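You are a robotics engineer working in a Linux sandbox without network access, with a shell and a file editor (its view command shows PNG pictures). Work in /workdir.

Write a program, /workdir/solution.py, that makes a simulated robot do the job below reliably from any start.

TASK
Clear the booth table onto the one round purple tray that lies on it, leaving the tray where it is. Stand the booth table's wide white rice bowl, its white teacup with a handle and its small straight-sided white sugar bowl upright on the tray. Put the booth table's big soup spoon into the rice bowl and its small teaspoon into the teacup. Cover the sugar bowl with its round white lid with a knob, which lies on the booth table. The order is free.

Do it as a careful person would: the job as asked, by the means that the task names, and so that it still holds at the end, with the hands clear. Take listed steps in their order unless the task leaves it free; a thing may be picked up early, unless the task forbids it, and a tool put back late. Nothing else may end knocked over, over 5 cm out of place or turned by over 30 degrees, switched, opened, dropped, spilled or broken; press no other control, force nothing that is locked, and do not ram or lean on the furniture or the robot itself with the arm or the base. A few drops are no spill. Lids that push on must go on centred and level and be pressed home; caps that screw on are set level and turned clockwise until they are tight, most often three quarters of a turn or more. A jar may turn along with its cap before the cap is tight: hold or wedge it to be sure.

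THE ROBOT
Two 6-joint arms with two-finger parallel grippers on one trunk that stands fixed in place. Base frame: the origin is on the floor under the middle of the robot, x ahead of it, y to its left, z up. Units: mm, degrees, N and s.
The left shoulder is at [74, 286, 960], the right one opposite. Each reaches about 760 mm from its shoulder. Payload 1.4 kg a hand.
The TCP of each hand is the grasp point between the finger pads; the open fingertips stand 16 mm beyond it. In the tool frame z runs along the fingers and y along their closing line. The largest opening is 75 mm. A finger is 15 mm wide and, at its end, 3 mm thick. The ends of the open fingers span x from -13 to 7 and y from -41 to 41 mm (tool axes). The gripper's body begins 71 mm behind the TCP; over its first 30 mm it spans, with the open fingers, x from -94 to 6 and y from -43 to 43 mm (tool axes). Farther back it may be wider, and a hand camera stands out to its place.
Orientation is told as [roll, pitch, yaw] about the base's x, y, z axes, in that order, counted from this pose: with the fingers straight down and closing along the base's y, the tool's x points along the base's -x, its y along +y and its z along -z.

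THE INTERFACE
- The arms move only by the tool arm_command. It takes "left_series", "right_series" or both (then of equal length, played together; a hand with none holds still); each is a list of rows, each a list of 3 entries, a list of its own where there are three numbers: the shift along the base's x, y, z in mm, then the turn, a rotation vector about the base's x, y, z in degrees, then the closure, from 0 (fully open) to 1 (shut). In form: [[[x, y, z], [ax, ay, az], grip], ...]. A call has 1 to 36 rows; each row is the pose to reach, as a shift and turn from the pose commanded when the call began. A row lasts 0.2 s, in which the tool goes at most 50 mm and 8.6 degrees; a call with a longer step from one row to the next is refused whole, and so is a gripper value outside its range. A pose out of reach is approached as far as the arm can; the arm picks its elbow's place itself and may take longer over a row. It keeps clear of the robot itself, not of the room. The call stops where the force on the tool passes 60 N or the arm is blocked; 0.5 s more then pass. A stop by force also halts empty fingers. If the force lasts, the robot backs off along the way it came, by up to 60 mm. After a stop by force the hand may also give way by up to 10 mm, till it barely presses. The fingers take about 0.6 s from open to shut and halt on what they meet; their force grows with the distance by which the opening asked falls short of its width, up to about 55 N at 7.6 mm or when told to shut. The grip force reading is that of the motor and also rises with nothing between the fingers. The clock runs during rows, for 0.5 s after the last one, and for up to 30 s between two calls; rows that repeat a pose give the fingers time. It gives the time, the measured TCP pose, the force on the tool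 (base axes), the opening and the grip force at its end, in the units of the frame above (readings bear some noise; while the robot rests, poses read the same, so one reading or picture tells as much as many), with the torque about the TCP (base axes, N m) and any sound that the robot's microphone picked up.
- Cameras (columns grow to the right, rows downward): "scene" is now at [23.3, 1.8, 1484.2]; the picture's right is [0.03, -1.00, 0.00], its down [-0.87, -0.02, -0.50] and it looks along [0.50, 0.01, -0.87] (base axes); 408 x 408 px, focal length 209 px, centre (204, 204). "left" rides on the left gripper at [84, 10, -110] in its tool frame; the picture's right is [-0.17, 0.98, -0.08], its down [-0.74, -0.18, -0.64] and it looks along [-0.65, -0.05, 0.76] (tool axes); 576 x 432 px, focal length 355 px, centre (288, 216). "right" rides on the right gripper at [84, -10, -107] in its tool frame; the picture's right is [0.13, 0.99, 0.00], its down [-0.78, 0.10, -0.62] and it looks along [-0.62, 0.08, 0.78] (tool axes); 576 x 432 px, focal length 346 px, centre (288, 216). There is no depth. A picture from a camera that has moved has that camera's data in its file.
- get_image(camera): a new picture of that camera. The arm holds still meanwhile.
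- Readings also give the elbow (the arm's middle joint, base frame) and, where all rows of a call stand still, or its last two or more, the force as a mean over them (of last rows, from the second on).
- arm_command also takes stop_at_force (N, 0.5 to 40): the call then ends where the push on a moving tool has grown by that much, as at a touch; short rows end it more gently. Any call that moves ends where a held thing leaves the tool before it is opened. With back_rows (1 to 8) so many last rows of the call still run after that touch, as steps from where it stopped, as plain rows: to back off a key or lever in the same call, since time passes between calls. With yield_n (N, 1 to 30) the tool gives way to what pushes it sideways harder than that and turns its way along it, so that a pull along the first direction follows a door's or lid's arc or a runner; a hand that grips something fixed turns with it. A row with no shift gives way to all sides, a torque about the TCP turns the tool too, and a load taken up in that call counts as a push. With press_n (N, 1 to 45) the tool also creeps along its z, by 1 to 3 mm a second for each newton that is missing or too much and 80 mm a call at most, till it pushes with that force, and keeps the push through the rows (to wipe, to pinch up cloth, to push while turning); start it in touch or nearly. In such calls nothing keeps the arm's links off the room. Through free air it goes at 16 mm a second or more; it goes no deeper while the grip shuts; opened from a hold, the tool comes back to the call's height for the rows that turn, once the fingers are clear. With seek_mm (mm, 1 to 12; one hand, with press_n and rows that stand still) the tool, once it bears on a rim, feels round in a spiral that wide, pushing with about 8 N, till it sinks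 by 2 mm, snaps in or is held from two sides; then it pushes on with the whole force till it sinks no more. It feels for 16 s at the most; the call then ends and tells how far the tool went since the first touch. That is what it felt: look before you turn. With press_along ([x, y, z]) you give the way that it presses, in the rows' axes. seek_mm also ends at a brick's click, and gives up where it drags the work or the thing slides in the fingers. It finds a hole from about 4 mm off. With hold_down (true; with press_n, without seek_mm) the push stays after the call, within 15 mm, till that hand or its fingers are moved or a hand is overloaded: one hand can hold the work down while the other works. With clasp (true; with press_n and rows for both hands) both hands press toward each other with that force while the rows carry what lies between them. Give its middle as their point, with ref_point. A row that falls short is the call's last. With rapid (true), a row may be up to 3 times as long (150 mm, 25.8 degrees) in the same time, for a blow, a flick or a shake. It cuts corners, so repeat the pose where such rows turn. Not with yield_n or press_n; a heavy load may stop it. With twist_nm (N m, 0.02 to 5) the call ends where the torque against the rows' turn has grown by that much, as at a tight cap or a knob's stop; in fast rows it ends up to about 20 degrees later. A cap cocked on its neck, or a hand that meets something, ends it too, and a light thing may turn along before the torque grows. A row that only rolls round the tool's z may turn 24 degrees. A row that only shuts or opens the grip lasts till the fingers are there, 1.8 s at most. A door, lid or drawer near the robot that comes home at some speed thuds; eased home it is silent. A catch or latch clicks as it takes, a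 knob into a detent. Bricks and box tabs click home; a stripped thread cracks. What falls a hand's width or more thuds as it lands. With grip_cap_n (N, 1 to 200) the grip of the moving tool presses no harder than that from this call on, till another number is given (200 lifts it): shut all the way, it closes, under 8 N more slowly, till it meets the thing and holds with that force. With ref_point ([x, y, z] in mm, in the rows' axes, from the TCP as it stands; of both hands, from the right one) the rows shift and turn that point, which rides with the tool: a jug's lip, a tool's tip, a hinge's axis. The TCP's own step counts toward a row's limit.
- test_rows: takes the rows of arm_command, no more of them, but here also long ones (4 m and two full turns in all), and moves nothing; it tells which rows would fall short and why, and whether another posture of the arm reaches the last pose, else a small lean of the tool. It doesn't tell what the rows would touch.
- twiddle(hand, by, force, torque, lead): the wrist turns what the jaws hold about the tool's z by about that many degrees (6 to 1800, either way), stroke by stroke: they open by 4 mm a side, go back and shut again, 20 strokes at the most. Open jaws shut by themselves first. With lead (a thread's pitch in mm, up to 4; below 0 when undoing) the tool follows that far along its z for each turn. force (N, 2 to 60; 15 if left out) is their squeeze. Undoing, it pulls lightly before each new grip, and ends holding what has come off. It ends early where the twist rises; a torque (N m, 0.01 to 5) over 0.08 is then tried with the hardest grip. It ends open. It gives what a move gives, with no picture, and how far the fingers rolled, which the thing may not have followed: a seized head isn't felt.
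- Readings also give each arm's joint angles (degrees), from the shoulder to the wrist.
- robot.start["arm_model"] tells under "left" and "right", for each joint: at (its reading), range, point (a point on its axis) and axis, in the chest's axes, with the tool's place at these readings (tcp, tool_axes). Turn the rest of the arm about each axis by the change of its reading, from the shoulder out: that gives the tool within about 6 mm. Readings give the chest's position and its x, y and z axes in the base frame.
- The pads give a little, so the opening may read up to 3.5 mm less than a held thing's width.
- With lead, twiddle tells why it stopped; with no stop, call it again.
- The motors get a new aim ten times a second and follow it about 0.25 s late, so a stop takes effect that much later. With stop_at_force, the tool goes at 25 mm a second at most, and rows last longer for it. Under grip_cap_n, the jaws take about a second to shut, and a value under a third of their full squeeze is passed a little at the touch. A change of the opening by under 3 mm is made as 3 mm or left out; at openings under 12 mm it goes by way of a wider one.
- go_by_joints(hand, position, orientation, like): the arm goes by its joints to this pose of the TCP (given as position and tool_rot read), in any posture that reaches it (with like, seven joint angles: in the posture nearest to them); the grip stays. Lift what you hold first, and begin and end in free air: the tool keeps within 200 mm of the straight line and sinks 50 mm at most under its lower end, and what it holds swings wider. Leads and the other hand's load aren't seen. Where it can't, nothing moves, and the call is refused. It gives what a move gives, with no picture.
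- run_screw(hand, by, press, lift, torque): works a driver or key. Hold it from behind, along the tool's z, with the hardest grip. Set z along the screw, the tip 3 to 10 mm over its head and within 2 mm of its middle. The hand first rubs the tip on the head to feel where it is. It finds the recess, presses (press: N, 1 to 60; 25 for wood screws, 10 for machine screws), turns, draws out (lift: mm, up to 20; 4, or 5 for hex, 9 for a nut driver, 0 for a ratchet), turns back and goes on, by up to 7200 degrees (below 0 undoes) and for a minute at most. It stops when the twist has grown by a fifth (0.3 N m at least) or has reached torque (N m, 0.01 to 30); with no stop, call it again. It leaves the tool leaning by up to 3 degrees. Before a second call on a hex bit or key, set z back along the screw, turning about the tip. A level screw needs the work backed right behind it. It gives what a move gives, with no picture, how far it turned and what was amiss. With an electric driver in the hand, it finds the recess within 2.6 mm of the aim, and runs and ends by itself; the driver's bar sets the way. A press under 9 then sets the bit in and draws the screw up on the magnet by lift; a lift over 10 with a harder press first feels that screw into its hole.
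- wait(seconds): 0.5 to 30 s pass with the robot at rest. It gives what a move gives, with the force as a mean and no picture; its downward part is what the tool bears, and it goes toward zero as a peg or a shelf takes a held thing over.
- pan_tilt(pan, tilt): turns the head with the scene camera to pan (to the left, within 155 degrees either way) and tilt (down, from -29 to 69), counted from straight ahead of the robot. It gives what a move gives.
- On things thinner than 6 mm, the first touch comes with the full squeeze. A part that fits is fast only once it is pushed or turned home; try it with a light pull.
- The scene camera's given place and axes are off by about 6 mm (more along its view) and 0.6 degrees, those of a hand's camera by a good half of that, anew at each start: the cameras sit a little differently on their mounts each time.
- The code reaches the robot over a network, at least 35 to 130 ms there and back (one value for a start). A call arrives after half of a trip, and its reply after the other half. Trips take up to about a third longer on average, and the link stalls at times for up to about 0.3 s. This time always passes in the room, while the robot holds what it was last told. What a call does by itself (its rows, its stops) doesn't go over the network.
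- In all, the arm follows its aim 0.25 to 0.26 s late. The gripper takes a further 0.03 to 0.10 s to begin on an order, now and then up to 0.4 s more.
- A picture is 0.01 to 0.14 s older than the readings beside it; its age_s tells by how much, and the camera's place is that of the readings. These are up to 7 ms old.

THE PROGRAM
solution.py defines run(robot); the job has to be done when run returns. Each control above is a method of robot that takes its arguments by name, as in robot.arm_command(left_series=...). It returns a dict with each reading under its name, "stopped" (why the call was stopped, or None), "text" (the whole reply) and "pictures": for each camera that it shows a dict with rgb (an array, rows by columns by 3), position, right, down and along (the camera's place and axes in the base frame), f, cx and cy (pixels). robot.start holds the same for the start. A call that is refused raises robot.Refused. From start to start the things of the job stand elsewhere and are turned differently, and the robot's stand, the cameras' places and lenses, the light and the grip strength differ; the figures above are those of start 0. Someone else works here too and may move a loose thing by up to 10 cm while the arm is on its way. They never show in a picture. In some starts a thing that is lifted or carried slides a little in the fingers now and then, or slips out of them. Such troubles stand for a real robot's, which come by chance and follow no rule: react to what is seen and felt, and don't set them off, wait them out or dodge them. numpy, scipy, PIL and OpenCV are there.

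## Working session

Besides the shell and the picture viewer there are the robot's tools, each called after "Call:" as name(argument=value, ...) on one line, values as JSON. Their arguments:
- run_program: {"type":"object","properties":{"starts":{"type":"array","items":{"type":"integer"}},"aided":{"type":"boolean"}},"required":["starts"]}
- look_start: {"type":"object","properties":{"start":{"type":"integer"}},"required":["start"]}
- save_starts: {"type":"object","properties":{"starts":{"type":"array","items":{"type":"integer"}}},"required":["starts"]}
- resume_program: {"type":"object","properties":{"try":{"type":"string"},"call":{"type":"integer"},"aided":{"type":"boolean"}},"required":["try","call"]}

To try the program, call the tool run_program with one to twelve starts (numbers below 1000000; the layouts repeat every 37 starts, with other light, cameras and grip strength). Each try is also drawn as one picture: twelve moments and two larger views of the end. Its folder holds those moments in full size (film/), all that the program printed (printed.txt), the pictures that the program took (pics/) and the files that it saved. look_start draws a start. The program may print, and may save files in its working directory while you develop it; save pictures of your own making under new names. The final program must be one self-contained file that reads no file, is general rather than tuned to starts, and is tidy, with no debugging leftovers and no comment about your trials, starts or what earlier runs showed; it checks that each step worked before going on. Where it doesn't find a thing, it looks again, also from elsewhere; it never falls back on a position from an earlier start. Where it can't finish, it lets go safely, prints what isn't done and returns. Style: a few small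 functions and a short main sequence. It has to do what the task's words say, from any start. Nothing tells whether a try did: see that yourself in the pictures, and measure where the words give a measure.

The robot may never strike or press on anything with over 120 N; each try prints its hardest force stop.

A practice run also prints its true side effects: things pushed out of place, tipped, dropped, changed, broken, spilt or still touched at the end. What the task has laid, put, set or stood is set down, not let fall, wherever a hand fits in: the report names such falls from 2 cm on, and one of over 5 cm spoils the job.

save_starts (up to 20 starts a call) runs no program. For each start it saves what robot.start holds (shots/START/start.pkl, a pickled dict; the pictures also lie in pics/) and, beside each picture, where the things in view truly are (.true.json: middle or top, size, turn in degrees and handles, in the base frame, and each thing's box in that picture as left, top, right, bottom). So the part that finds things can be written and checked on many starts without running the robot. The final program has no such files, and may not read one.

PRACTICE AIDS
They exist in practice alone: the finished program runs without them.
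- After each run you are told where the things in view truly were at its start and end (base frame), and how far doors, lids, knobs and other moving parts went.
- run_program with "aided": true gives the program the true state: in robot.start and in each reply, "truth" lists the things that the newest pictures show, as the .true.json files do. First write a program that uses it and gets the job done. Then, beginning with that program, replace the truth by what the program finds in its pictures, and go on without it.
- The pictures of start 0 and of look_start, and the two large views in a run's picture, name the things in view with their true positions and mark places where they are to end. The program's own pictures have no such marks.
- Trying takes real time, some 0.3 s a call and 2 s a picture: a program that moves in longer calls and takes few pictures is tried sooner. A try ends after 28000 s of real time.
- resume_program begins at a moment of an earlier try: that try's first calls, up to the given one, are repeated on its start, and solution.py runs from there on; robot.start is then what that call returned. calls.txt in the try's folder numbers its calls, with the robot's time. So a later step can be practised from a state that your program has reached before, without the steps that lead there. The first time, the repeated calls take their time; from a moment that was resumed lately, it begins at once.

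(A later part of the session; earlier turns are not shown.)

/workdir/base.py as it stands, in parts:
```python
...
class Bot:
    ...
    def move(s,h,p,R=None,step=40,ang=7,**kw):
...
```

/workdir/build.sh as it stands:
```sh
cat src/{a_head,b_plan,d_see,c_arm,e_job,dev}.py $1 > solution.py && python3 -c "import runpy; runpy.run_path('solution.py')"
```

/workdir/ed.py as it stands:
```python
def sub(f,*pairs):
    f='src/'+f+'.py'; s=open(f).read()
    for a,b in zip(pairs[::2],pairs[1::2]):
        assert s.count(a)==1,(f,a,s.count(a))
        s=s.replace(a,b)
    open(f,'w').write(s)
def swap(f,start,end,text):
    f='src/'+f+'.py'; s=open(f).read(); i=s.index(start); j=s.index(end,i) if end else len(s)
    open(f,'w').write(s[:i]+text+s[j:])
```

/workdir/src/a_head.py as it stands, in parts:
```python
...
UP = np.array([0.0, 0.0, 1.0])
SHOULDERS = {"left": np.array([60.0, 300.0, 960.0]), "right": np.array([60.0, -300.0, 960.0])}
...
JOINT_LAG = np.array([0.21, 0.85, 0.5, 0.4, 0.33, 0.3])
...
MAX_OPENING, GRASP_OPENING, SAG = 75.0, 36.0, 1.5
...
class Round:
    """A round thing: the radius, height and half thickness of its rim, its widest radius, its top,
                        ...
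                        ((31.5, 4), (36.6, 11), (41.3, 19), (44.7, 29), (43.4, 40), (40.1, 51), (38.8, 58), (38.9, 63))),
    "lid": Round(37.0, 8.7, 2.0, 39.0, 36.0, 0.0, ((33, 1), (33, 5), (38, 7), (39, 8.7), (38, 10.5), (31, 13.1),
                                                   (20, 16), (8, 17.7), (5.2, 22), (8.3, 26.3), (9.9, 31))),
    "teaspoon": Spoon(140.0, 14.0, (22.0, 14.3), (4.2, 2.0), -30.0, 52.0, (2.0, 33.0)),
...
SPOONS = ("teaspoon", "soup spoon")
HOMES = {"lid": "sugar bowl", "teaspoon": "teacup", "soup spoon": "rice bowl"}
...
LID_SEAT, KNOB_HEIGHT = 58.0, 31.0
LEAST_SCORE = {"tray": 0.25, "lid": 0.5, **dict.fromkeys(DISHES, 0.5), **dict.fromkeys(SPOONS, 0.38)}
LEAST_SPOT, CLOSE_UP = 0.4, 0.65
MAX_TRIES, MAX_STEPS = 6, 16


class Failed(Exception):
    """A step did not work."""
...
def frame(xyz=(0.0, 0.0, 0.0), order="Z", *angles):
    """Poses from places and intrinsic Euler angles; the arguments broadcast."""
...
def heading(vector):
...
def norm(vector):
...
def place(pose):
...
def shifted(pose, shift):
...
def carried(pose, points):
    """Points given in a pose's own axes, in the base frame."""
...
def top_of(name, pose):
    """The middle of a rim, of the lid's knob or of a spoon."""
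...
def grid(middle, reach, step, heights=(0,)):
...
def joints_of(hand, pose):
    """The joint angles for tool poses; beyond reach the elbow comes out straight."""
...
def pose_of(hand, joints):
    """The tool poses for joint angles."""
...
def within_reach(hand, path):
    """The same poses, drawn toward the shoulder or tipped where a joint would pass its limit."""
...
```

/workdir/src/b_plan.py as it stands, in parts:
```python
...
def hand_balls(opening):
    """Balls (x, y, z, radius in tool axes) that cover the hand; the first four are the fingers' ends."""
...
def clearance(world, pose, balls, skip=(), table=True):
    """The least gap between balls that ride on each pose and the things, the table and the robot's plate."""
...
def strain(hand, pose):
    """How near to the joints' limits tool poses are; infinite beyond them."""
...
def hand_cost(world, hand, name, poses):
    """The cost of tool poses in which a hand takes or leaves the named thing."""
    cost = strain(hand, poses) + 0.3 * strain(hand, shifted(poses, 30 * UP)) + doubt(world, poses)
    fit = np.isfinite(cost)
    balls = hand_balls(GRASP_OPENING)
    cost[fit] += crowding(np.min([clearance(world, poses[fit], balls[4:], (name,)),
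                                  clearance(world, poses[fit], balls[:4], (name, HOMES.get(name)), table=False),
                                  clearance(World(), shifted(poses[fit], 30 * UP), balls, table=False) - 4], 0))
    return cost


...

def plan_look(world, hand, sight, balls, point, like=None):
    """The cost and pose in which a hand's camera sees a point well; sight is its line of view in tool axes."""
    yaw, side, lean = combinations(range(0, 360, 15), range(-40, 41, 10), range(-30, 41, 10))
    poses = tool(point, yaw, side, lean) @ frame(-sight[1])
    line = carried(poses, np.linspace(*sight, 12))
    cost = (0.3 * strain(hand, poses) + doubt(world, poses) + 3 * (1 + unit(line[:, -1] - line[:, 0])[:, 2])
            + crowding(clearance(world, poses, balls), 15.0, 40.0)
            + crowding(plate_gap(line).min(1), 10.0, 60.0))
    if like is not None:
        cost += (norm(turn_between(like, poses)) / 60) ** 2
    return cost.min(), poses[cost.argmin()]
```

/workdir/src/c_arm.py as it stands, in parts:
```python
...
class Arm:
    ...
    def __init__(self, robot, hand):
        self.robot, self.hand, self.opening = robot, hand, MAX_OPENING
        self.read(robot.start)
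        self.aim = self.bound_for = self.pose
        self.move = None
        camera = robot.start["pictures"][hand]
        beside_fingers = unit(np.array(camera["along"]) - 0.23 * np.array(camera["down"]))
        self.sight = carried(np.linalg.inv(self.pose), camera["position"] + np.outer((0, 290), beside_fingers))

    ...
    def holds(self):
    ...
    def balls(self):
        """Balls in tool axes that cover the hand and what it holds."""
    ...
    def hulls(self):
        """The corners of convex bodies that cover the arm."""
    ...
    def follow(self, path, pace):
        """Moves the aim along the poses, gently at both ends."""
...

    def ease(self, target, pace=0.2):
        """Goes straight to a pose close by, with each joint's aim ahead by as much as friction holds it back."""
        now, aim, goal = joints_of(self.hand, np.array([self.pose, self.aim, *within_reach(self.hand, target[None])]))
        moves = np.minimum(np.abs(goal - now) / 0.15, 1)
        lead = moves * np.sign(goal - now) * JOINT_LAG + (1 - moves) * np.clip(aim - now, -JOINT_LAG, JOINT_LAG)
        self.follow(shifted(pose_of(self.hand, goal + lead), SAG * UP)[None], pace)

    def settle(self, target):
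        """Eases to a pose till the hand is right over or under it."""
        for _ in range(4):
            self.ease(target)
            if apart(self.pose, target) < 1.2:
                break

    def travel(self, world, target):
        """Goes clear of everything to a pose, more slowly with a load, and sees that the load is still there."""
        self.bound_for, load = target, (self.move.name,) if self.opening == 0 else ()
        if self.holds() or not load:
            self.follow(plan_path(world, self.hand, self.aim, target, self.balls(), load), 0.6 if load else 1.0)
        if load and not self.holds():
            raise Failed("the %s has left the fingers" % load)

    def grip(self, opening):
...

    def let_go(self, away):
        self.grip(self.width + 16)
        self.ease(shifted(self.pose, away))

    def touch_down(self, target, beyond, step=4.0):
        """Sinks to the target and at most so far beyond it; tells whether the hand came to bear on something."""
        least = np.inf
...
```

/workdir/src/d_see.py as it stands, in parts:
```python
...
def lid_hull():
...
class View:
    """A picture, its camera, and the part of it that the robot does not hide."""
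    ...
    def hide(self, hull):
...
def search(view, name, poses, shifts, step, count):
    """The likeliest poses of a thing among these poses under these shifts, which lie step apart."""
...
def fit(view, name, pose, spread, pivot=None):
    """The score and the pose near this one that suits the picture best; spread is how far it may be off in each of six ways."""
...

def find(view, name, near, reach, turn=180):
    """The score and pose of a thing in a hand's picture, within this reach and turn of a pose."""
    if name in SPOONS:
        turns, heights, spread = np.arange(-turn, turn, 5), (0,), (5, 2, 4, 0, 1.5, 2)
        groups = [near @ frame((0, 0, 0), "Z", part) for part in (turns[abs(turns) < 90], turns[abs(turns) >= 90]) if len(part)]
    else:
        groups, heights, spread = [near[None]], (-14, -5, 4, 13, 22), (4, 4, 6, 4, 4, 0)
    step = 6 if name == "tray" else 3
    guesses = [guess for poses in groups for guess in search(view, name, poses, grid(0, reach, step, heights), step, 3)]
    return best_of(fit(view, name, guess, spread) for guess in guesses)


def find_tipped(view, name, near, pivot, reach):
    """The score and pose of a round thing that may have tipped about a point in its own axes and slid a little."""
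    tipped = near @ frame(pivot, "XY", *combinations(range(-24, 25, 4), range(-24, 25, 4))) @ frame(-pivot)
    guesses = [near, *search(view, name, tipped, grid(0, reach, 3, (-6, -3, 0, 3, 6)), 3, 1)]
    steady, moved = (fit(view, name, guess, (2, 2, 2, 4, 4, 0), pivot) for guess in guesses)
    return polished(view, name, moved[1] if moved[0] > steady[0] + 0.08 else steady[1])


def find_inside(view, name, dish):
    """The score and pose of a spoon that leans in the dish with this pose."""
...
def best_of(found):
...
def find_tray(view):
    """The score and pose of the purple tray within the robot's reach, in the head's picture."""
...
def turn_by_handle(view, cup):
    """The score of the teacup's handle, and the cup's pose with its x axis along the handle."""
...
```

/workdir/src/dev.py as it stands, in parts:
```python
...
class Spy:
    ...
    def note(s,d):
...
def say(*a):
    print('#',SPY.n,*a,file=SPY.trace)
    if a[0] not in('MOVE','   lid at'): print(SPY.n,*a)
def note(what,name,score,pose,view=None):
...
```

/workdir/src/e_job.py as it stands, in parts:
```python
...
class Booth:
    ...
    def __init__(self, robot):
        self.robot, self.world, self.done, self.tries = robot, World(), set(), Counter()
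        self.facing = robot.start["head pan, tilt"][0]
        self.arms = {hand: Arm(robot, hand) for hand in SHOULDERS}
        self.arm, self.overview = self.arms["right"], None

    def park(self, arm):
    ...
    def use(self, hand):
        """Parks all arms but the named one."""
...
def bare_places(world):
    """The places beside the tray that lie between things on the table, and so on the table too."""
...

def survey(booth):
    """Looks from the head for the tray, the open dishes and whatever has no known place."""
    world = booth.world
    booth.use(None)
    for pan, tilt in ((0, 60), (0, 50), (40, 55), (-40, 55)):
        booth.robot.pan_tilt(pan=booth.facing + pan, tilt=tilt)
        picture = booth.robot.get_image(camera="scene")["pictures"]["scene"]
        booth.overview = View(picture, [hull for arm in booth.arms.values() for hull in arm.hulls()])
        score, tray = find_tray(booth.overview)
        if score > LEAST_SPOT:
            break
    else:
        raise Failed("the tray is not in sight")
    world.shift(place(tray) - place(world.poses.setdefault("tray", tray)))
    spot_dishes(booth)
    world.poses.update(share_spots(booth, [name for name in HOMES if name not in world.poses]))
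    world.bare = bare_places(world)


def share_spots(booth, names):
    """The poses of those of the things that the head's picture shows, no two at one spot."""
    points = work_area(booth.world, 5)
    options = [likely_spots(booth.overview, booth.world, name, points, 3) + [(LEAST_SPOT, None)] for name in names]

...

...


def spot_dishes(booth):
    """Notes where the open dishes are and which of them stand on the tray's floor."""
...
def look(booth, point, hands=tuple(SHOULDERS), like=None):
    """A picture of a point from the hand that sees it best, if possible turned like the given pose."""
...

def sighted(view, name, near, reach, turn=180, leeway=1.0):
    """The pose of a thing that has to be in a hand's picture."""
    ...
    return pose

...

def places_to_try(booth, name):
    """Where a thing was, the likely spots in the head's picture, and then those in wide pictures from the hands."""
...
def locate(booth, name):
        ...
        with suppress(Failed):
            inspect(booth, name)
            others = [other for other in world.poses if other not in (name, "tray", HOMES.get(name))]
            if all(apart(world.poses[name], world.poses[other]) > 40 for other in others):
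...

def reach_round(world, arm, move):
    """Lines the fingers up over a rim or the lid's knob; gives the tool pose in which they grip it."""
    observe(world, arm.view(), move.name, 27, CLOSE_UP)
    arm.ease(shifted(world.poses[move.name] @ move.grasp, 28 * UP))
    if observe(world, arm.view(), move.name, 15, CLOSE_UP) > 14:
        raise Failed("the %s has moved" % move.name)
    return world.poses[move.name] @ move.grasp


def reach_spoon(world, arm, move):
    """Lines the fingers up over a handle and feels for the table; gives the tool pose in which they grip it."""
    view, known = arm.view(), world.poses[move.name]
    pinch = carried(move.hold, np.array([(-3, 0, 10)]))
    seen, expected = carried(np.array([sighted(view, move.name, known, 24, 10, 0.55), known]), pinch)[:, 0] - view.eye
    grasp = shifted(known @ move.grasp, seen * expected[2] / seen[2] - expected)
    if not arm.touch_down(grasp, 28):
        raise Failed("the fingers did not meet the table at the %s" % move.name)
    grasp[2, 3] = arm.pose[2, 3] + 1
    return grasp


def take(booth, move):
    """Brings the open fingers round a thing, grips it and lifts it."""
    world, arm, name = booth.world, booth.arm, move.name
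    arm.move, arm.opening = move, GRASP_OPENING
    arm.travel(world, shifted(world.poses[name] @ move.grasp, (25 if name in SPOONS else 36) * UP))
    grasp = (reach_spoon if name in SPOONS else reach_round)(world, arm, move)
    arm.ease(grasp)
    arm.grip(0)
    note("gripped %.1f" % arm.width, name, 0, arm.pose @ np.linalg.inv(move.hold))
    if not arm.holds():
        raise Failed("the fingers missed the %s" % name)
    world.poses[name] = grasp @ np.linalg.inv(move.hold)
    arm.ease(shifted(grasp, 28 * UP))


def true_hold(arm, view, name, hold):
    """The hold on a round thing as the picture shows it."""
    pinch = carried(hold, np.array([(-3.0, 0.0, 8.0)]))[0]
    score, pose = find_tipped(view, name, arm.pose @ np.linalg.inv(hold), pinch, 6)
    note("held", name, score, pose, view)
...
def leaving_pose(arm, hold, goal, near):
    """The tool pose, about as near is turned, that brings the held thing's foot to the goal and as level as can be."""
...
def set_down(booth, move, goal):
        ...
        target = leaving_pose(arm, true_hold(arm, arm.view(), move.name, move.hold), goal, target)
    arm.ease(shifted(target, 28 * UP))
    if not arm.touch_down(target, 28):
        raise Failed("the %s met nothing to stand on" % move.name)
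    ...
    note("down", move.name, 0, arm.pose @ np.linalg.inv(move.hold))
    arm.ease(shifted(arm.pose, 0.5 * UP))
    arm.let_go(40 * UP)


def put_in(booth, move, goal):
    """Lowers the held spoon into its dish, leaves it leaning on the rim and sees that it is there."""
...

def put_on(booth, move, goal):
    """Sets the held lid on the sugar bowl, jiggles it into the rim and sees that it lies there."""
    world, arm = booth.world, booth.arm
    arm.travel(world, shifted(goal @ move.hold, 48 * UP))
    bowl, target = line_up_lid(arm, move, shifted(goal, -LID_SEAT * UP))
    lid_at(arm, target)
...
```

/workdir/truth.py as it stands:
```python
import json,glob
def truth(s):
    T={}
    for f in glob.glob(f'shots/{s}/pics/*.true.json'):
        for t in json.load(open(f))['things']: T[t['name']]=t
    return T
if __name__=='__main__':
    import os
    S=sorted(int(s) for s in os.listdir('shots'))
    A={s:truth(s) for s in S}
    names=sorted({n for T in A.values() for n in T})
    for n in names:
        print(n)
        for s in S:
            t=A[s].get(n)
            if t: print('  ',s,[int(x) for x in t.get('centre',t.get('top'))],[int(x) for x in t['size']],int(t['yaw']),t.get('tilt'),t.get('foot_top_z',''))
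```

View /workdir/v/a.png

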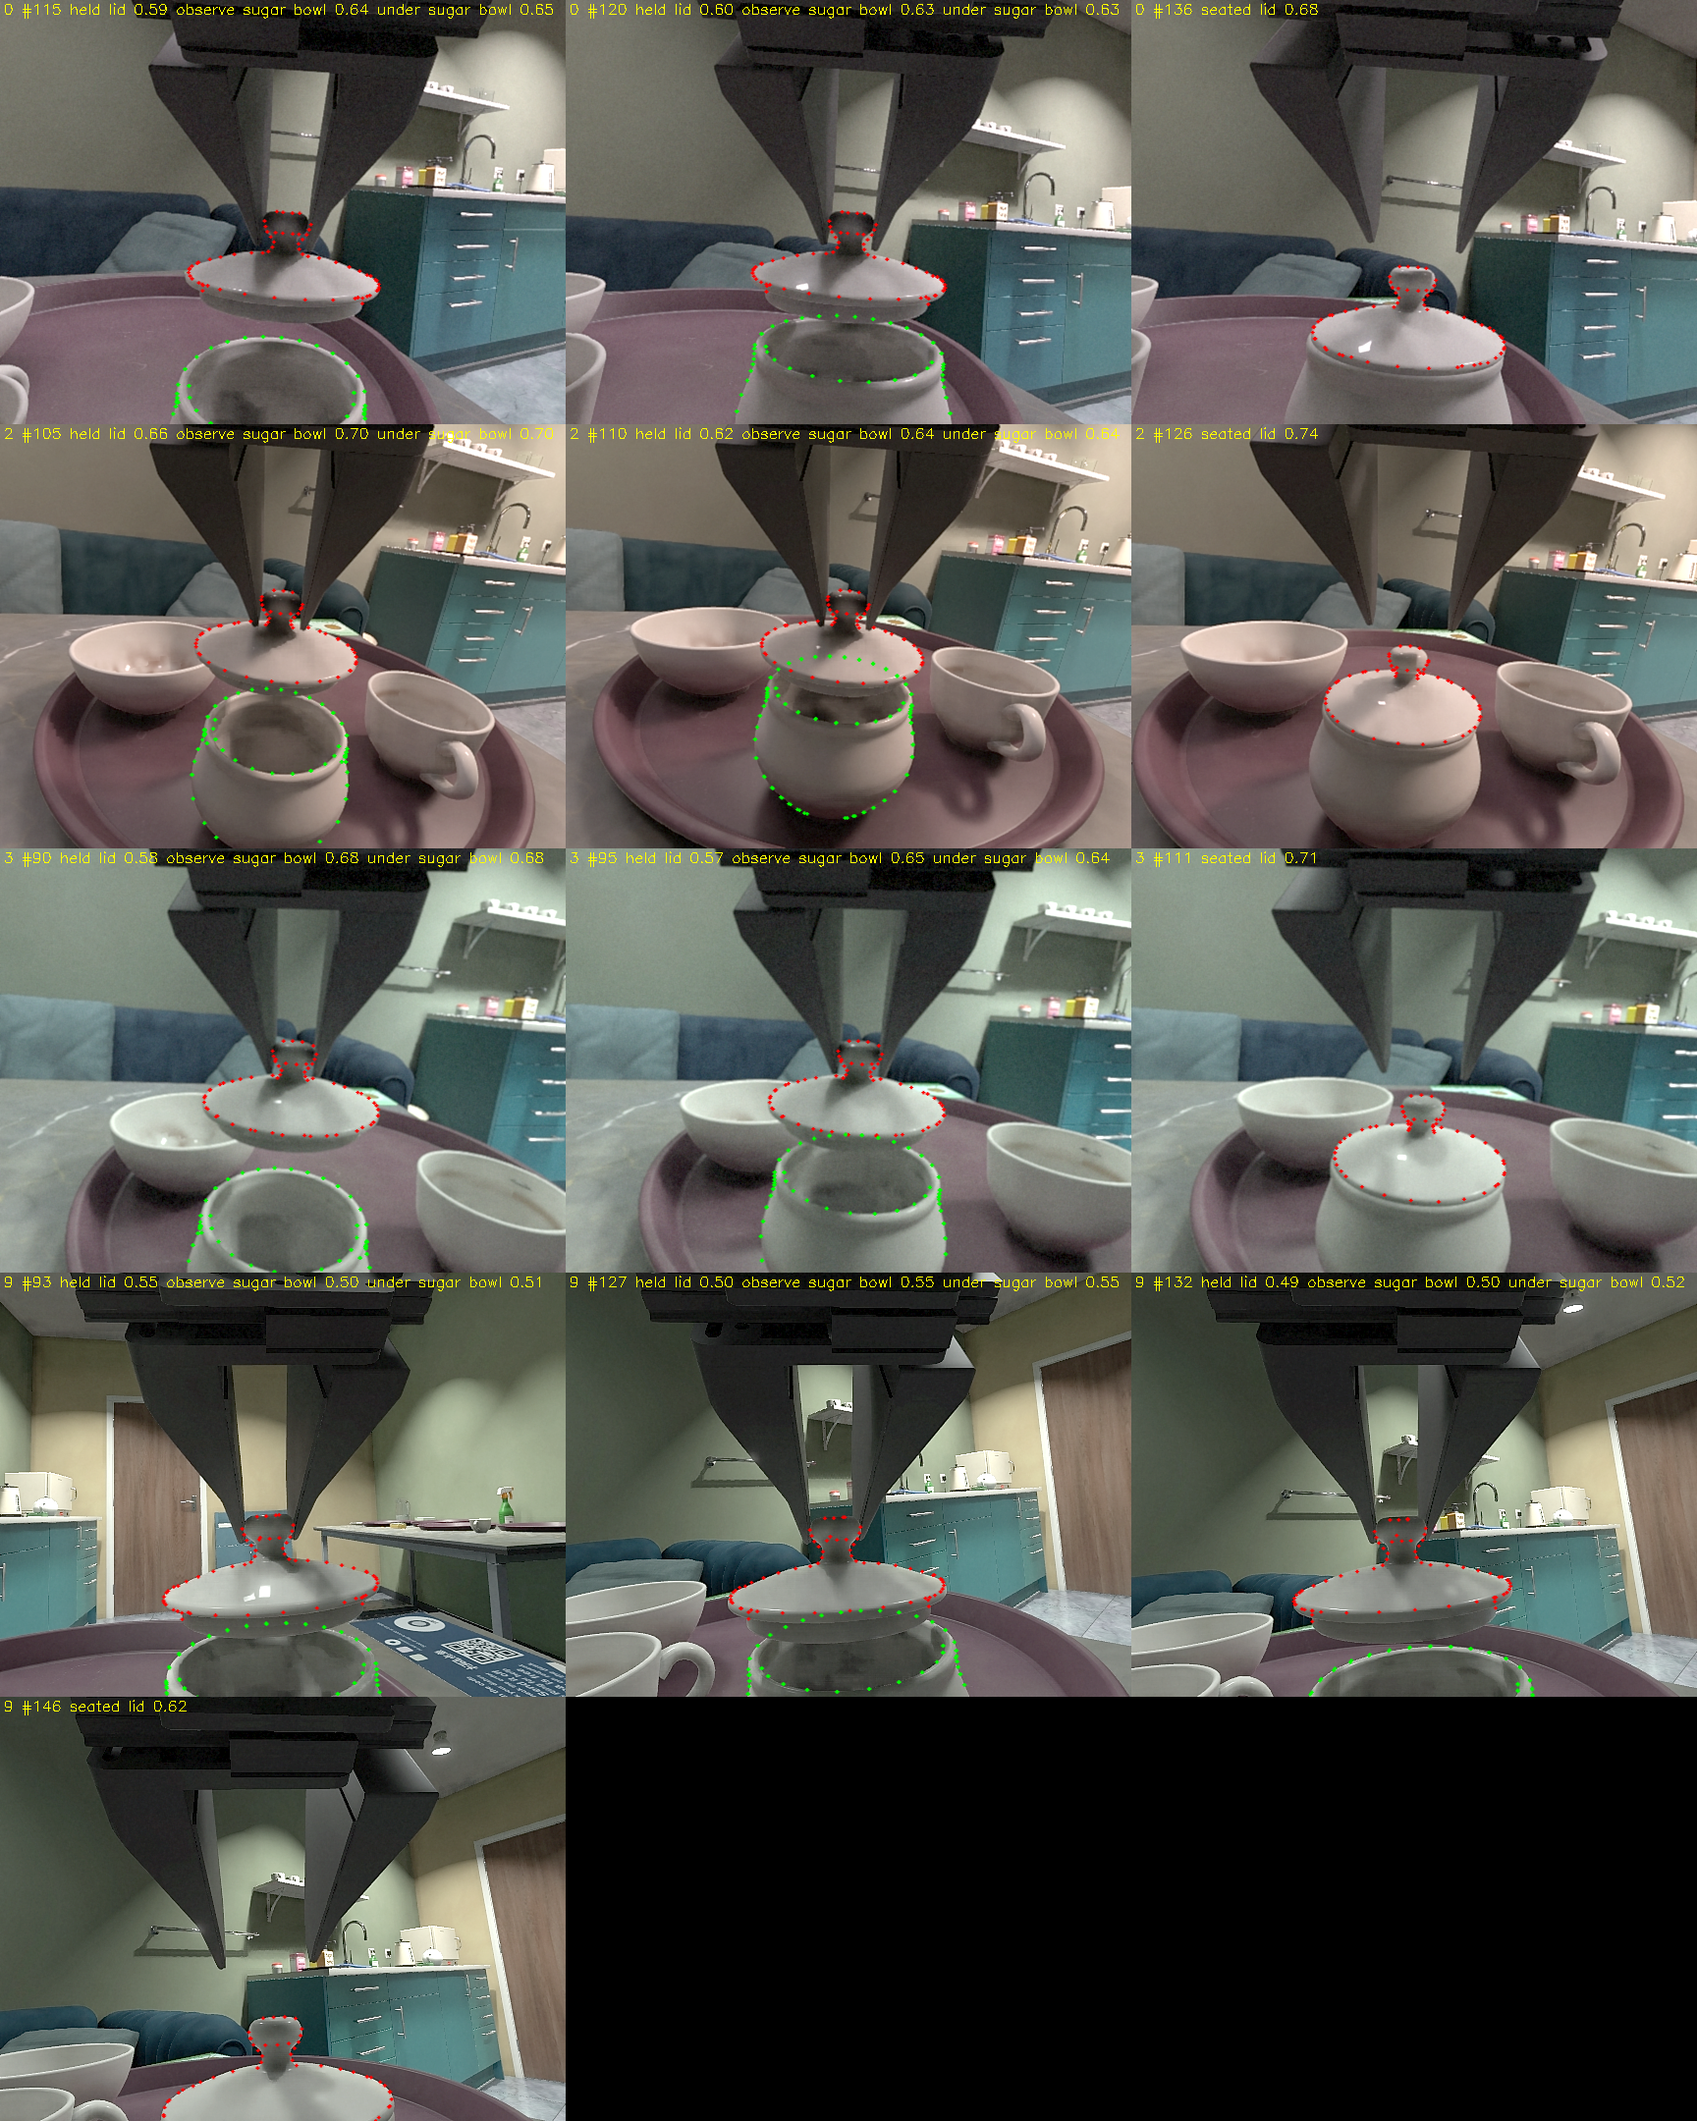

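```bash
cd /workdir && cp -r src src_017 && cat > e18.py <<'E'
from ed import *
sub('a_head',
'''    "lid": Round(37.0, 8.7, 2.0, 39.0, 36.0, 0.0, ((33, 1), (33, 5), (38, 7), (39, 8.7), (38, 10.5), (31, 13.1),
                                                   (20, 16), (8, 17.7), (5.2, 22), (8.3, 26.3), (9.9, 31))),''',
'''    "lid": Round(36.4, 8.7, 2.0, 39.0, 36.0, 0.0, ((32.5, 1), (32.5, 5), (37.4, 7), (38.4, 8.7), (37.4, 10.5), (30.5, 13.1),
                                                   (19.7, 16), (7.9, 17.7), (5.1, 22), (8.2, 26.3), (9.8, 31))),''',
'''LEAST_SPOT, CLOSE_UP = 0.4, 0.65
''','''LEAST_SPOT, CLOSE_UP = 0.4, 0.65
ANY_HEIGHT, KNOWN_HEIGHT = (-14, -5, 4, 13, 22), (-10, -3, 4)
''',
'MAX_TRIES, MAX_STEPS = 6, 16','MAX_TRIES, MAX_STEPS = 6, 20')
sub('b_plan','balls, table=False) - 4], 0))','balls, table=False) - 9], 0))',
'''def plan_look(''','''def stand_off(world, hand, pose, balls, name):
    """The pose drawn back toward the hand's camera as far as there is room, so that it sees all of the named thing."""
    poses = pose @ frame(np.outer((0, 15, 30, 45, 60), (0.6, 0, -0.8)))
    free = np.isfinite(strain(hand, poses)) & (clearance(world, poses, balls, (name,)) > 14)
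    return poses[np.cumprod(free[1:]).sum()]


def plan_look(''')
sub('d_see','''def find(view, name, near, reach, turn=180):
    """The score and pose of a thing in a hand's picture, within this reach and turn of a pose."""
    if name in SPOONS:
        turns, heights, spread = np.arange(-turn, turn, 5), (0,), (5, 2, 4, 0, 1.5, 2)
''','''def find(view, name, near, reach, close=False):
    """The score and pose of a thing in a hand's picture, within this reach of a pose; close up, its height and turn are known."""
    if name in SPOONS:
        turns, heights, spread = np.arange(-10, 11, 5) if close else np.arange(-180, 180, 5), (-6, 6), (5, 2, 4, 0, 1.5, 2)
''','''        groups, heights, spread = [near[None]], (-14, -5, 4, 13, 22), (4, 4, 6, 4, 4, 0)
''','''        groups, heights, spread = [near[None]], KNOWN_HEIGHT if close else ANY_HEIGHT, (4, 4, 3 if close else 6, 4, 4, 0)
''','''def find_tipped(''','''def find_again(view, name, near):
    """The score and pose of a round thing that a picture from close by has just shown in this pose."""
    guesses = search(view, name, near[None], grid(0, 10, 2, (-4, -2, 0, 2, 4)), 2, 2)
    return best_of(fit(view, name, guess, (1.5, 1.5, 1, 0.5, 0.5, 0)) for guess in [near, *guesses])


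def find_tipped(''')
sub('c_arm','''        self.move = None
''','''        self.move, self.sag = None, SAG * UP
''')
swap('c_arm','    def ease(','    def travel(','''    def ease(self, target, pace=0.2):
        """Goes straight to a pose close by, with each joint's aim ahead by as much as weight and friction hold it back."""
        pose, target = shifted([self.pose, target], self.sag)
        now, aim, goal = joints_of(self.hand, np.array([pose, self.aim, *within_reach(self.hand, target[None])]))
        moves = np.minimum(np.abs(goal - now) / 0.15, 1)
        lead = moves * np.sign(goal - now) * JOINT_LAG + (1 - moves) * np.clip(aim - now, -JOINT_LAG, JOINT_LAG)
        self.follow(pose_of(self.hand, goal + lead)[None], pace)

    def settle(self, target):
        """Eases to a pose in free air till the hand is there, and so learns how far the load drags it off."""
        for _ in range(4):
            self.ease(target)
            short = place(target) - place(self.pose)
            if norm(short) < 1.6:
                break
            self.sag = np.clip(self.sag + 0.8 * short, (-14, -14, 0), (14, 14, 22))

''')
sub('c_arm','''    def let_go(self, away):
        self.grip(''','''    def let_go(self, away):
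        """Leaves the load's weight to what it rests on, opens the fingers and draws them away."""
        self.sag = SAG * UP
        with suppress(Failed):
            self.ease(shifted(self.pose, 0.5 * UP))
        self.grip(''')
sub('e_job','''        self.arm, self.overview = self.arms["right"], None
''','''        self.arm, self.overview, self.head_tray, self.head_errors = self.arms["right"], None, None, []
''')
swap('e_job','def survey(','def share_spots(','''def look_for_tray(booth):
    """Turns the head till it sees the tray; gives the picture and the tray's place in it."""
    for pan, tilt in ((0, 60), (0, 50), (40, 55), (-40, 55)):
        booth.robot.pan_tilt(pan=booth.facing + pan, tilt=tilt)
        picture = booth.robot.get_image(camera="scene")["pictures"]["scene"]
        view = View(picture, [hull for arm in booth.arms.values() for hull in arm.hulls()])
        score, tray = find_tray(view)
        if score > LEAST_SPOT:
            return view, place(tray)
    raise Failed("the tray is not in sight")


def survey(booth):
    """Looks from the head for the tray, the open dishes and whatever has no known place.
    The head's camera is taken to be off by as much as the hands have so far seen things elsewhere."""
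    world = booth.world
    booth.use(None)
    if booth.overview:
        booth.head_errors.append(place(world.poses["tray"]) - booth.head_tray)
    booth.overview, booth.head_tray = look_for_tray(booth)
    error = np.median(booth.head_errors or [np.zeros(3)], 0)
    say("   head error", error)
    booth.overview.eye += error
    tray = frame(booth.head_tray + error)
    world.shift(place(tray) - place(world.poses.setdefault("tray", tray)))
    spot_dishes(booth)
    world.poses.update(share_spots(booth, [name for name in HOMES if name not in world.poses]))
    world.bare = bare_places(world)


''')
swap('e_job','def sighted(','def places_to_try(','''def believed(name, found, leeway=1.0, view=None):
    """The pose that a search has found, if the picture bears it out."""
    score, pose = found
    note("observe", name, score, pose, view)
    if score < leeway * LEAST_SCORE[name]:
        raise Failed("the %s is not where it should be" % name)
    return pose


def observe(world, view, name, reach):
    """Finds a round thing at rest in a hand's picture and brings the world in line."""
    known = world.poses[name]
    shift = top_of(name, believed(name, find(view, name, known, reach), view=view)) - top_of(name, known)
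    world.shift(shift if norm(shift[:2]) < 28 or name == "tray" else shift * UP)
    world.poses[name] = shifted(known, shift)


def inspect(booth, name, hands=tuple(SHOULDERS), like=None, leeway=1.0):
    """Looks at a resting thing from above and notes its pose."""
    world, known = booth.world, booth.world.poses[name]
    view = look(booth, top_of(name, known), hands, like)
    if name in SPOONS:
        pose = believed(name, find(view, name, shifted(known, (world.table - known[2, 3]) * UP), 51), leeway, view=view)
        world.poses[name] = frame(place(pose), "Z", heading(pose[:3, 0]))
    else:
        observe(world, view, name, 60)
    if name == "teacup":
        score, world.poses[name] = turn_by_handle(view, world.poses[name])
        note("handle", name, score, world.poses[name])


''')
swap('e_job','def reach_round(','def true_hold(','''def reach_round(world, arm, move):
    """Lines the fingers up over a rim or the lid's knob; gives the tool pose in which they grip it."""
    name, known = move.name, world.poses[move.name]
    grasp = known @ move.grasp
    arm.travel(world, stand_off(world, arm.hand, shifted(grasp, 42 * UP), hand_balls(GRASP_OPENING), name))
    view = arm.view()
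    seen = believed(name, find(view, name, known, 30, close=True), 0.85, view=view)
    grasp[:3, 3] = place(seen @ move.grasp)
    arm.ease(shifted(grasp, 30 * UP), 0.4)
    view = arm.view()
    grasp[:3, 3] = place(believed(name, find_again(view, name, seen), CLOSE_UP, view=view) @ move.grasp)
    return grasp


def reach_spoon(world, arm, move):
    """Lines the fingers up over a handle and feels for the table; gives the tool pose in which they grip it."""
    name, known = move.name, world.poses[move.name]
    arm.travel(world, shifted(known @ move.grasp, 32 * UP))
    view, pinch = arm.view(), carried(move.hold, np.array([(-3, 0, 10)]))
    pose = believed(name, find(view, name, known, 24, close=True), CLOSE_UP, view=view)
    seen, expected = carried(np.array([pose, known]), pinch)[:, 0] - view.eye
    grasp = shifted(known @ move.grasp, seen * expected[2] / seen[2] - expected)
    for _ in range(2):
        if not arm.touch_down(grasp, 28):
            raise Failed("the fingers did not meet the table at the %s" % name)
        along_view = seen / seen[2] * (arm.pose[2, 3] + 1 - grasp[2, 3])
        say("   touch", along_view)
        if norm(along_view[:2]) < 6:
            break
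        grasp = shifted(grasp, along_view)
    grasp[:3, 3] = place(arm.pose) + UP
    return grasp


def take(booth, move):
    """Brings the open fingers round a thing, grips it and lifts it."""
    world, arm, name = booth.world, booth.arm, move.name
    arm.move, arm.opening = move, GRASP_OPENING
    grasp = (reach_spoon if name in SPOONS else reach_round)(world, arm, move)
    arm.ease(grasp)
    arm.grip(0)
    note("gripped %.1f" % arm.width, name, 0, arm.pose @ np.linalg.inv(move.hold))
    if not arm.holds():
        raise Failed("the fingers missed the %s" % name)
    world.poses[name] = grasp @ np.linalg.inv(move.hold)
    arm.ease(shifted(grasp, 28 * UP))


''')
sub('e_job','''    arm.ease(shifted(target, 28 * UP))
    if not arm.touch_down(target, 28):''','''    arm.settle(shifted(target, 32 * UP))
    if not arm.touch_down(target, 32):''','''    arm.ease(shifted(arm.pose, 0.5 * UP))
    arm.let_go(40 * UP)''','''    arm.let_go(40 * UP)''')
swap('e_job','def put_in(','def put_on(','''def see_inside(booth, name):
    """Looks, if need be from several sides, whether a spoon leans in its dish, and notes its pose."""
    world, dish = booth.world, HOMES[name]
    for _ in range(3):
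        view = look(booth, (top_of(dish, world.poses[dish]) + place(world.poses[name])) / 2)
        with suppress(Failed):
            observe(world, view, dish, 36)
            world.poses[name] = believed(name, find_inside(view, name, world.poses[dish]), 0.85, view=view)
            return
        world.failed.append(booth.arm.bound_for)
    del world.poses[name]
    raise Failed("the %s is not in the %s" % (name, dish))


def put_in(booth, move, goal):
    """Lowers the held spoon into its dish, leaves it leaning on the rim and sees that it is there."""
    world, arm, target = booth.world, booth.arm, goal @ move.hold
    arm.travel(world, shifted(target, 70 * UP))
    note("goal", move.name, 0, goal)
    arm.settle(shifted(target, 55 * UP))
    arm.ease(shifted(target, 30 * UP))
    touched = arm.touch_down(target, 20)
    note("down %s" % touched, move.name, 0, arm.pose @ np.linalg.inv(move.hold), arm.view())
    world.poses[move.name] = goal
    arm.let_go(-40 * arm.pose[:3, 2])
    see_inside(booth, move.name)


def line_up_lid(arm, move, bowl):
    """Brings the held lid over the sugar bowl's rim, both in one picture; gives the bowl's pose and the tool's at the seat."""
    hold, name = move.hold, "sugar bowl"
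    for first, height in ((True, 22), (False, 13)):
        view = arm.view()
        hold = true_hold(arm, view, "lid", hold)
        view.hide(carried(arm.pose @ np.linalg.inv(hold), lid_hull()))
        bowl = believed(name, find(view, name, bowl, 30, close=True) if first else find_again(view, name, bowl), CLOSE_UP, view=view)
        target = leaving_pose(arm, hold, bowl @ frame(LID_SEAT * UP), move.goal @ move.hold)
        target = shifted(target, (arm.pose - target)[2, 3] * (bowl[:3, 2] - UP))
        arm.settle(shifted(target, height * UP))
    return bowl, target


''')
sub('e_job','''    arm.travel(world, shifted(goal @ move.hold, 48 * UP))
''','''    over = stand_off(world, arm.hand, shifted(goal @ move.hold, 46 * UP), arm.balls(), "lid")
    arm.travel(world, over)
    arm.settle(over)
''','''            inspect(booth, name)
            others''','''            inspect(booth, name, leeway=1.0 if norm(world.bare - place(pose)).min(initial=999) < 120 else 1.2)
            others''')
sub('dev',"('MOVE','   lid at')","('MOVE','   lid at','   touch','   head error')")
E
python3 e18.py && bash build.sh && cat simplan.py | head -60
```

```text
import sys,time,json
exec(open('src/a_head.py').read()+open('src/b_plan.py').read())
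from truth import truth
NAMES={'used rice bowl':'rice bowl','used teacup':'teacup','sugar bowl':'sugar bowl','sugar bowl lid':'lid','used soup spoon':'soup spoon','teaspoon':'teaspoon','tray':'tray','serving tray':'tray'}
def world_of(T):
    z=min(t['foot_top_z'][0] for n,t in T.items() if n in NAMES and 'foot_top_z' in t); w=World()
    for n,t in T.items():
        if n in NAMES:
            c=np.array(t.get('centre',t.get('top'))); c[2]=z
            if 'cup' in n: c-=13*level_vector(t['yaw'])
            w.poses[NAMES[n]]=frame(c,'Z',t['yaw'])
    return w
def bare(w):
    P=np.vstack([place(p)+(SHAPES[n].radius if n not in SPOONS else 15)*level_vector(np.arange(0,360,45.)) for n,p in w.poses.items()])
    G=grid(place(w.poses['tray']),650,50); w.bare=G[(spatial.Delaunay(P[:,:2]).find_simplex(G[:,:2])>=0)&(norm(G-place(w.poses['tray']))>260)]
def desc(h,T): 
    a=tool_angles(T); o=place(T)-SHOULDERS[h]
    return 'r%d yaw%d side%d lean%d el%d'%(norm(o[:2]),wrap(a[0]-heading(o)),a[1],a[2],joints_of(h,T)[2])
def sim(w,verbose=True):
    todo=list(DISHES)+list(HOMES); worst=0; relays=0
    for it in range(14):
        if not todo: break
        d=[n for n in todo if n in DISHES]
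        m=plan_dish(w,d) if d else plan_move(w,todo[0],*seats_in(todo[0],w.poses[HOMES[todo[0]]]))
        if verbose or m.cost>5: print('   %-10s %-5s %5.1f %s | %s | %s | %d'%(m.name,m.hand,m.cost,'' if m.final else 'RELAY',desc(m.hand,w.poses[m.name]@m.grasp)+' at%d skew%d'%(m.hold[0,3],norm(turn_between(m.grasp,m.hold))),desc(m.hand,m.goal@m.hold),apart(m.goal,w.poses['tray'])))
        worst=max(worst,m.cost)
        if not np.isfinite(m.cost): break
        w.poses[m.name]=m.goal
        if m.final: todo.remove(m.name)
        else: relays+=1
    return worst,relays,todo
if __name__=='__main__':
    T=tool([400,100,800],30,10,20); print(np.abs(pose_of('left',joints_of('left',T))-T).max(),tool_angles(T))
    for s in eval(sys.argv[1]):
        T={}
        for k in (s,s+37,s+74): T.update(truth(k))
        if s==15: T['sugar bowl lid']={'centre':[259,-746,769],'yaw':-2}
        if s==19: T['teaspoon']={'centre':[560,200,769],'yaw':-2}
        w=world_of(T); bare(w); t=time.time()
        try: print(s,sim(w,len(sys.argv)>2),'%.1fs'%(time.time()-t))
        except Failed as e: print(s,e)
```

Call:
run_program(starts=[3,9,38,47], aided=true)

```text
start 3: the program ran to its end; ended at 775 s after 393 calls; force stops 0; side effects: none; picture: runs/018_start3/film.png
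truly, at the start (base frame, mm): used rice bowl middle [431.0, 197.0, 790.0], turned 12.0 degrees; tray top [753.0, 6.0, 764.0], turned 53.0 degrees; used teacup middle [329.0, 55.0, 791.0], turned 5.0 degrees; sugar bowl middle [524.0, -163.0, 792.0], turned -126.0 degrees; sugar bowl lid middle [636.0, -262.0, 778.0], turned 48.0 degrees; used soup spoon middle [504.0, 328.0, 769.0], turned 32.0 degrees; teaspoon middle [260.0, 193.0, 767.0], turned 17.0 degrees; ordering sticker middle [642.0, -291.0, 760.0], turned -37.0 degrees
truly, at the end (base frame, mm): used rice bowl middle [694.0, 112.0, 794.0], turned 25.0 degrees; tray top [753.0, 6.0, 764.0], turned 53.0 degrees; used teacup middle [698.0, -116.0, 795.0], turned -31.0 degrees; sugar bowl middle [634.0, -12.0, 796.0], turned -45.0 degrees; sugar bowl lid middle [634.0, -13.0, 840.0], turned 134.0 degrees; used soup spoon middle [697.0, 160.0, 817.0], turned -90.0 degrees; teaspoon middle [718.0, -100.0, 818.0], turned -159.0 degrees
  !! 17 ['stopped in row 8 (right hand): the held thing left the tool; the commanded pose is now the measured one']
17 Trouble: the right arm stopped: stopped in row 8 (right hand): the held thing left the tool; the commanded pose is now the measured one
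135    lid gape 10.1 score 0.67 [ 3.6 -6.2  4.8] [ 3.  0. 49.]
135 Trouble: the lid does not lie in the sugar bowl's rim
181    lid gape 1.1 score 0.67 [ 3.  -0.5 -0.1] [ 0. -1. 44.]
  !! 269 ["left hand out of reach, approached as far as the arm can: row 23 (row 23: the arm can't take that pose from this posture; short by 14.0 mm and 5.0 degrees)"]
269 Trouble: the left arm stopped: it fell short
  !! 285 ['left hand out of reach, approached as far as the arm can: row 7 (row 7: joint 4 at its end (1 is at the shoulder); short by 43.0 mm and 5.0 degrees)']
300 Trouble: the fingers missed the soup spoon
321 Trouble: the fingers missed the soup spoon
348 Trouble: the fingers missed the soup spoon
real 850s

start 9: the program ran to its end; ended at 454 s after 240 calls; force stops 0; side effects: none; picture: runs/018_start9/film.png
truly, at the start (base frame, mm): used rice bowl middle [631.0, 247.0, 785.0], turned 89.0 degrees; used teacup middle [475.0, 266.0, 786.0], turned 47.0 degrees; sugar bowl middle [310.0, 340.0, 788.0], turned -12.0 degrees; sugar bowl lid middle [762.0, 273.0, 774.0], turned 95.0 degrees; used soup spoon middle [310.0, 215.0, 764.0], turned 173.0 degrees
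truly, at the end (base frame, mm): used rice bowl middle [709.0, 447.0, 789.0], turned 71.0 degrees; used teacup middle [576.0, 485.0, 790.0], turned 21.0 degrees; sugar bowl middle [537.0, 616.0, 792.0], turned 77.0 degrees; sugar bowl lid middle [536.0, 615.0, 835.0], turned 98.0 degrees; used soup spoon middle [711.0, 399.0, 812.0], turned 93.0 degrees; teaspoon middle [567.0, 512.0, 814.0], turned -90.0 degrees; toothpick holder lid middle [-514.0, 498.0, 820.0], turned 95.0 degrees; toothpick holder middle [-514.0, 498.0, 787.0], turned 95.0 degrees
125    lid gape 14.1 score 0.64 [6.3 3.2 5.7] [ 4.  0. 48.]
125 Trouble: the lid does not lie in the sugar bowl's rim
162    lid gape 2.3 score 0.68 [0.5 0.6 0.6] [-1. -1. 43.]
real 520s

start 38: the program ran to its end; ended at 536 s after 273 calls; force stops 0; side effects: none; picture: runs/018_start38/film.png
truly, at the start (base frame, mm): used rice bowl middle [481.0, 14.0, 785.0], turned 119.0 degrees; tray top [726.0, -125.0, 759.0], turned 48.0 degrees; used teacup middle [370.0, -56.0, 786.0], turned 161.0 degrees; sugar bowl middle [474.0, -260.0, 787.0], turned -34.0 degrees; used soup spoon middle [438.0, 206.0, 764.0], turned -5.0 degrees; teaspoon middle [204.0, 51.0, 762.0], turned 5.0 degrees
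truly, at the end (base frame, mm): used rice bowl middle [611.0, -38.0, 789.0], turned 95.0 degrees; tray top [725.0, -126.0, 759.0], turned 48.0 degrees; used teacup middle [696.0, -261.0, 790.0], turned -151.0 degrees; sugar bowl middle [618.0, -197.0, 791.0], turned -59.0 degrees; sugar bowl lid middle [619.0, -198.0, 835.0], turned 37.0 degrees; used soup spoon middle [587.0, -80.0, 812.0], turned 62.0 degrees; teaspoon middle [738.0, -252.0, 813.0], turned -176.0 degrees
43 Trouble: the fingers missed the rice bowl
163    lid gape 1.3 score 0.75 [ 3.6  1.2 -0.8] [ 1. -1. 44.]
real 630s

start 47: the program ran to its end; ended at 582 s after 273 calls; force stops 0; side effects: used rice bowl was let fall 3 cm into its place; used teacup was let fall 3 cm into its place; picture: runs/018_start47/film.png
truly, at the start (base frame, mm): used rice bowl middle [446.0, -183.0, 783.0], turned -113.0 degrees; tray top [709.0, -40.0, 757.0], turned 50.0 degrees; used teacup middle [450.0, 171.0, 784.0], turned -91.0 degrees; sugar bowl middle [319.0, 57.0, 785.0], turned 56.0 degrees; sugar bowl lid middle [559.0, -287.0, 771.0], turned 38.0 degrees; used soup spoon middle [540.0, 363.0, 762.0], turned 136.0 degrees; teaspoon middle [192.0, 201.0, 760.0], turned -6.0 degrees; ordering sticker middle [559.0, -317.0, 753.0], turned -46.0 degrees
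truly, at the end (base frame, mm): used rice bowl middle [642.0, 82.0, 787.0], turned -70.0 degrees; used teacup middle [643.0, -165.0, 788.0], turned -176.0 degrees; sugar bowl middle [576.0, -82.0, 789.0], turned -74.0 degrees; sugar bowl lid middle [576.0, -82.0, 833.0], turned 10.0 degrees; used soup spoon middle [638.0, 34.0, 810.0], turned 81.0 degrees; teaspoon middle [212.0, 208.0, 760.0], turned -116.0 degrees; bamboo caddy middle [-77.0, 922.0, 773.0], turned 38.0 degrees
truly, parts that move: call button slides from 0 (shut) to 3 (open) mm: -0 at the start, -0 to -0 on the way, -0 at the end
119    lid gape 0.1 score 0.68 [-1.9  1.5 -1.4] [ 0.  0. 44.]
138 Trouble: the fingers missed the teaspoon
  !! 141 ["left hand out of reach, approached as far as the arm can: row 4 (row 4: the arm would meet the robot's body; short by 7.0 mm and 0.0 degrees)"]
  !! 142 ["left hand out of reach, approached as far as the arm can: row 1 (row 1: the arm would meet the robot's body; short by 15.0 mm and 0.0 degrees)"]
142 Trouble: the left arm stopped: it fell short
  !! 143 ["left hand out of reach, approached as far as the arm can: row 3 (row 3: the arm would meet the robot's body; short by 4.0 mm and 0.0 degrees)"]
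  !! 145 ["left hand out of reach, approached as far as the arm can: row 2 (row 2: the arm would meet the robot's body; short by 7.0 mm and 0.0 degrees)"]
150 Trouble: no hand can move the teaspoon
171 Trouble: the fingers missed the teaspoon
195 Trouble: the fingers missed the teaspoon
206 Trouble: the teaspoon is not where it should be
228 Trouble: the fingers missed the teaspoon
Not done: the teaspoon is not in the teacup.
real 595s
```

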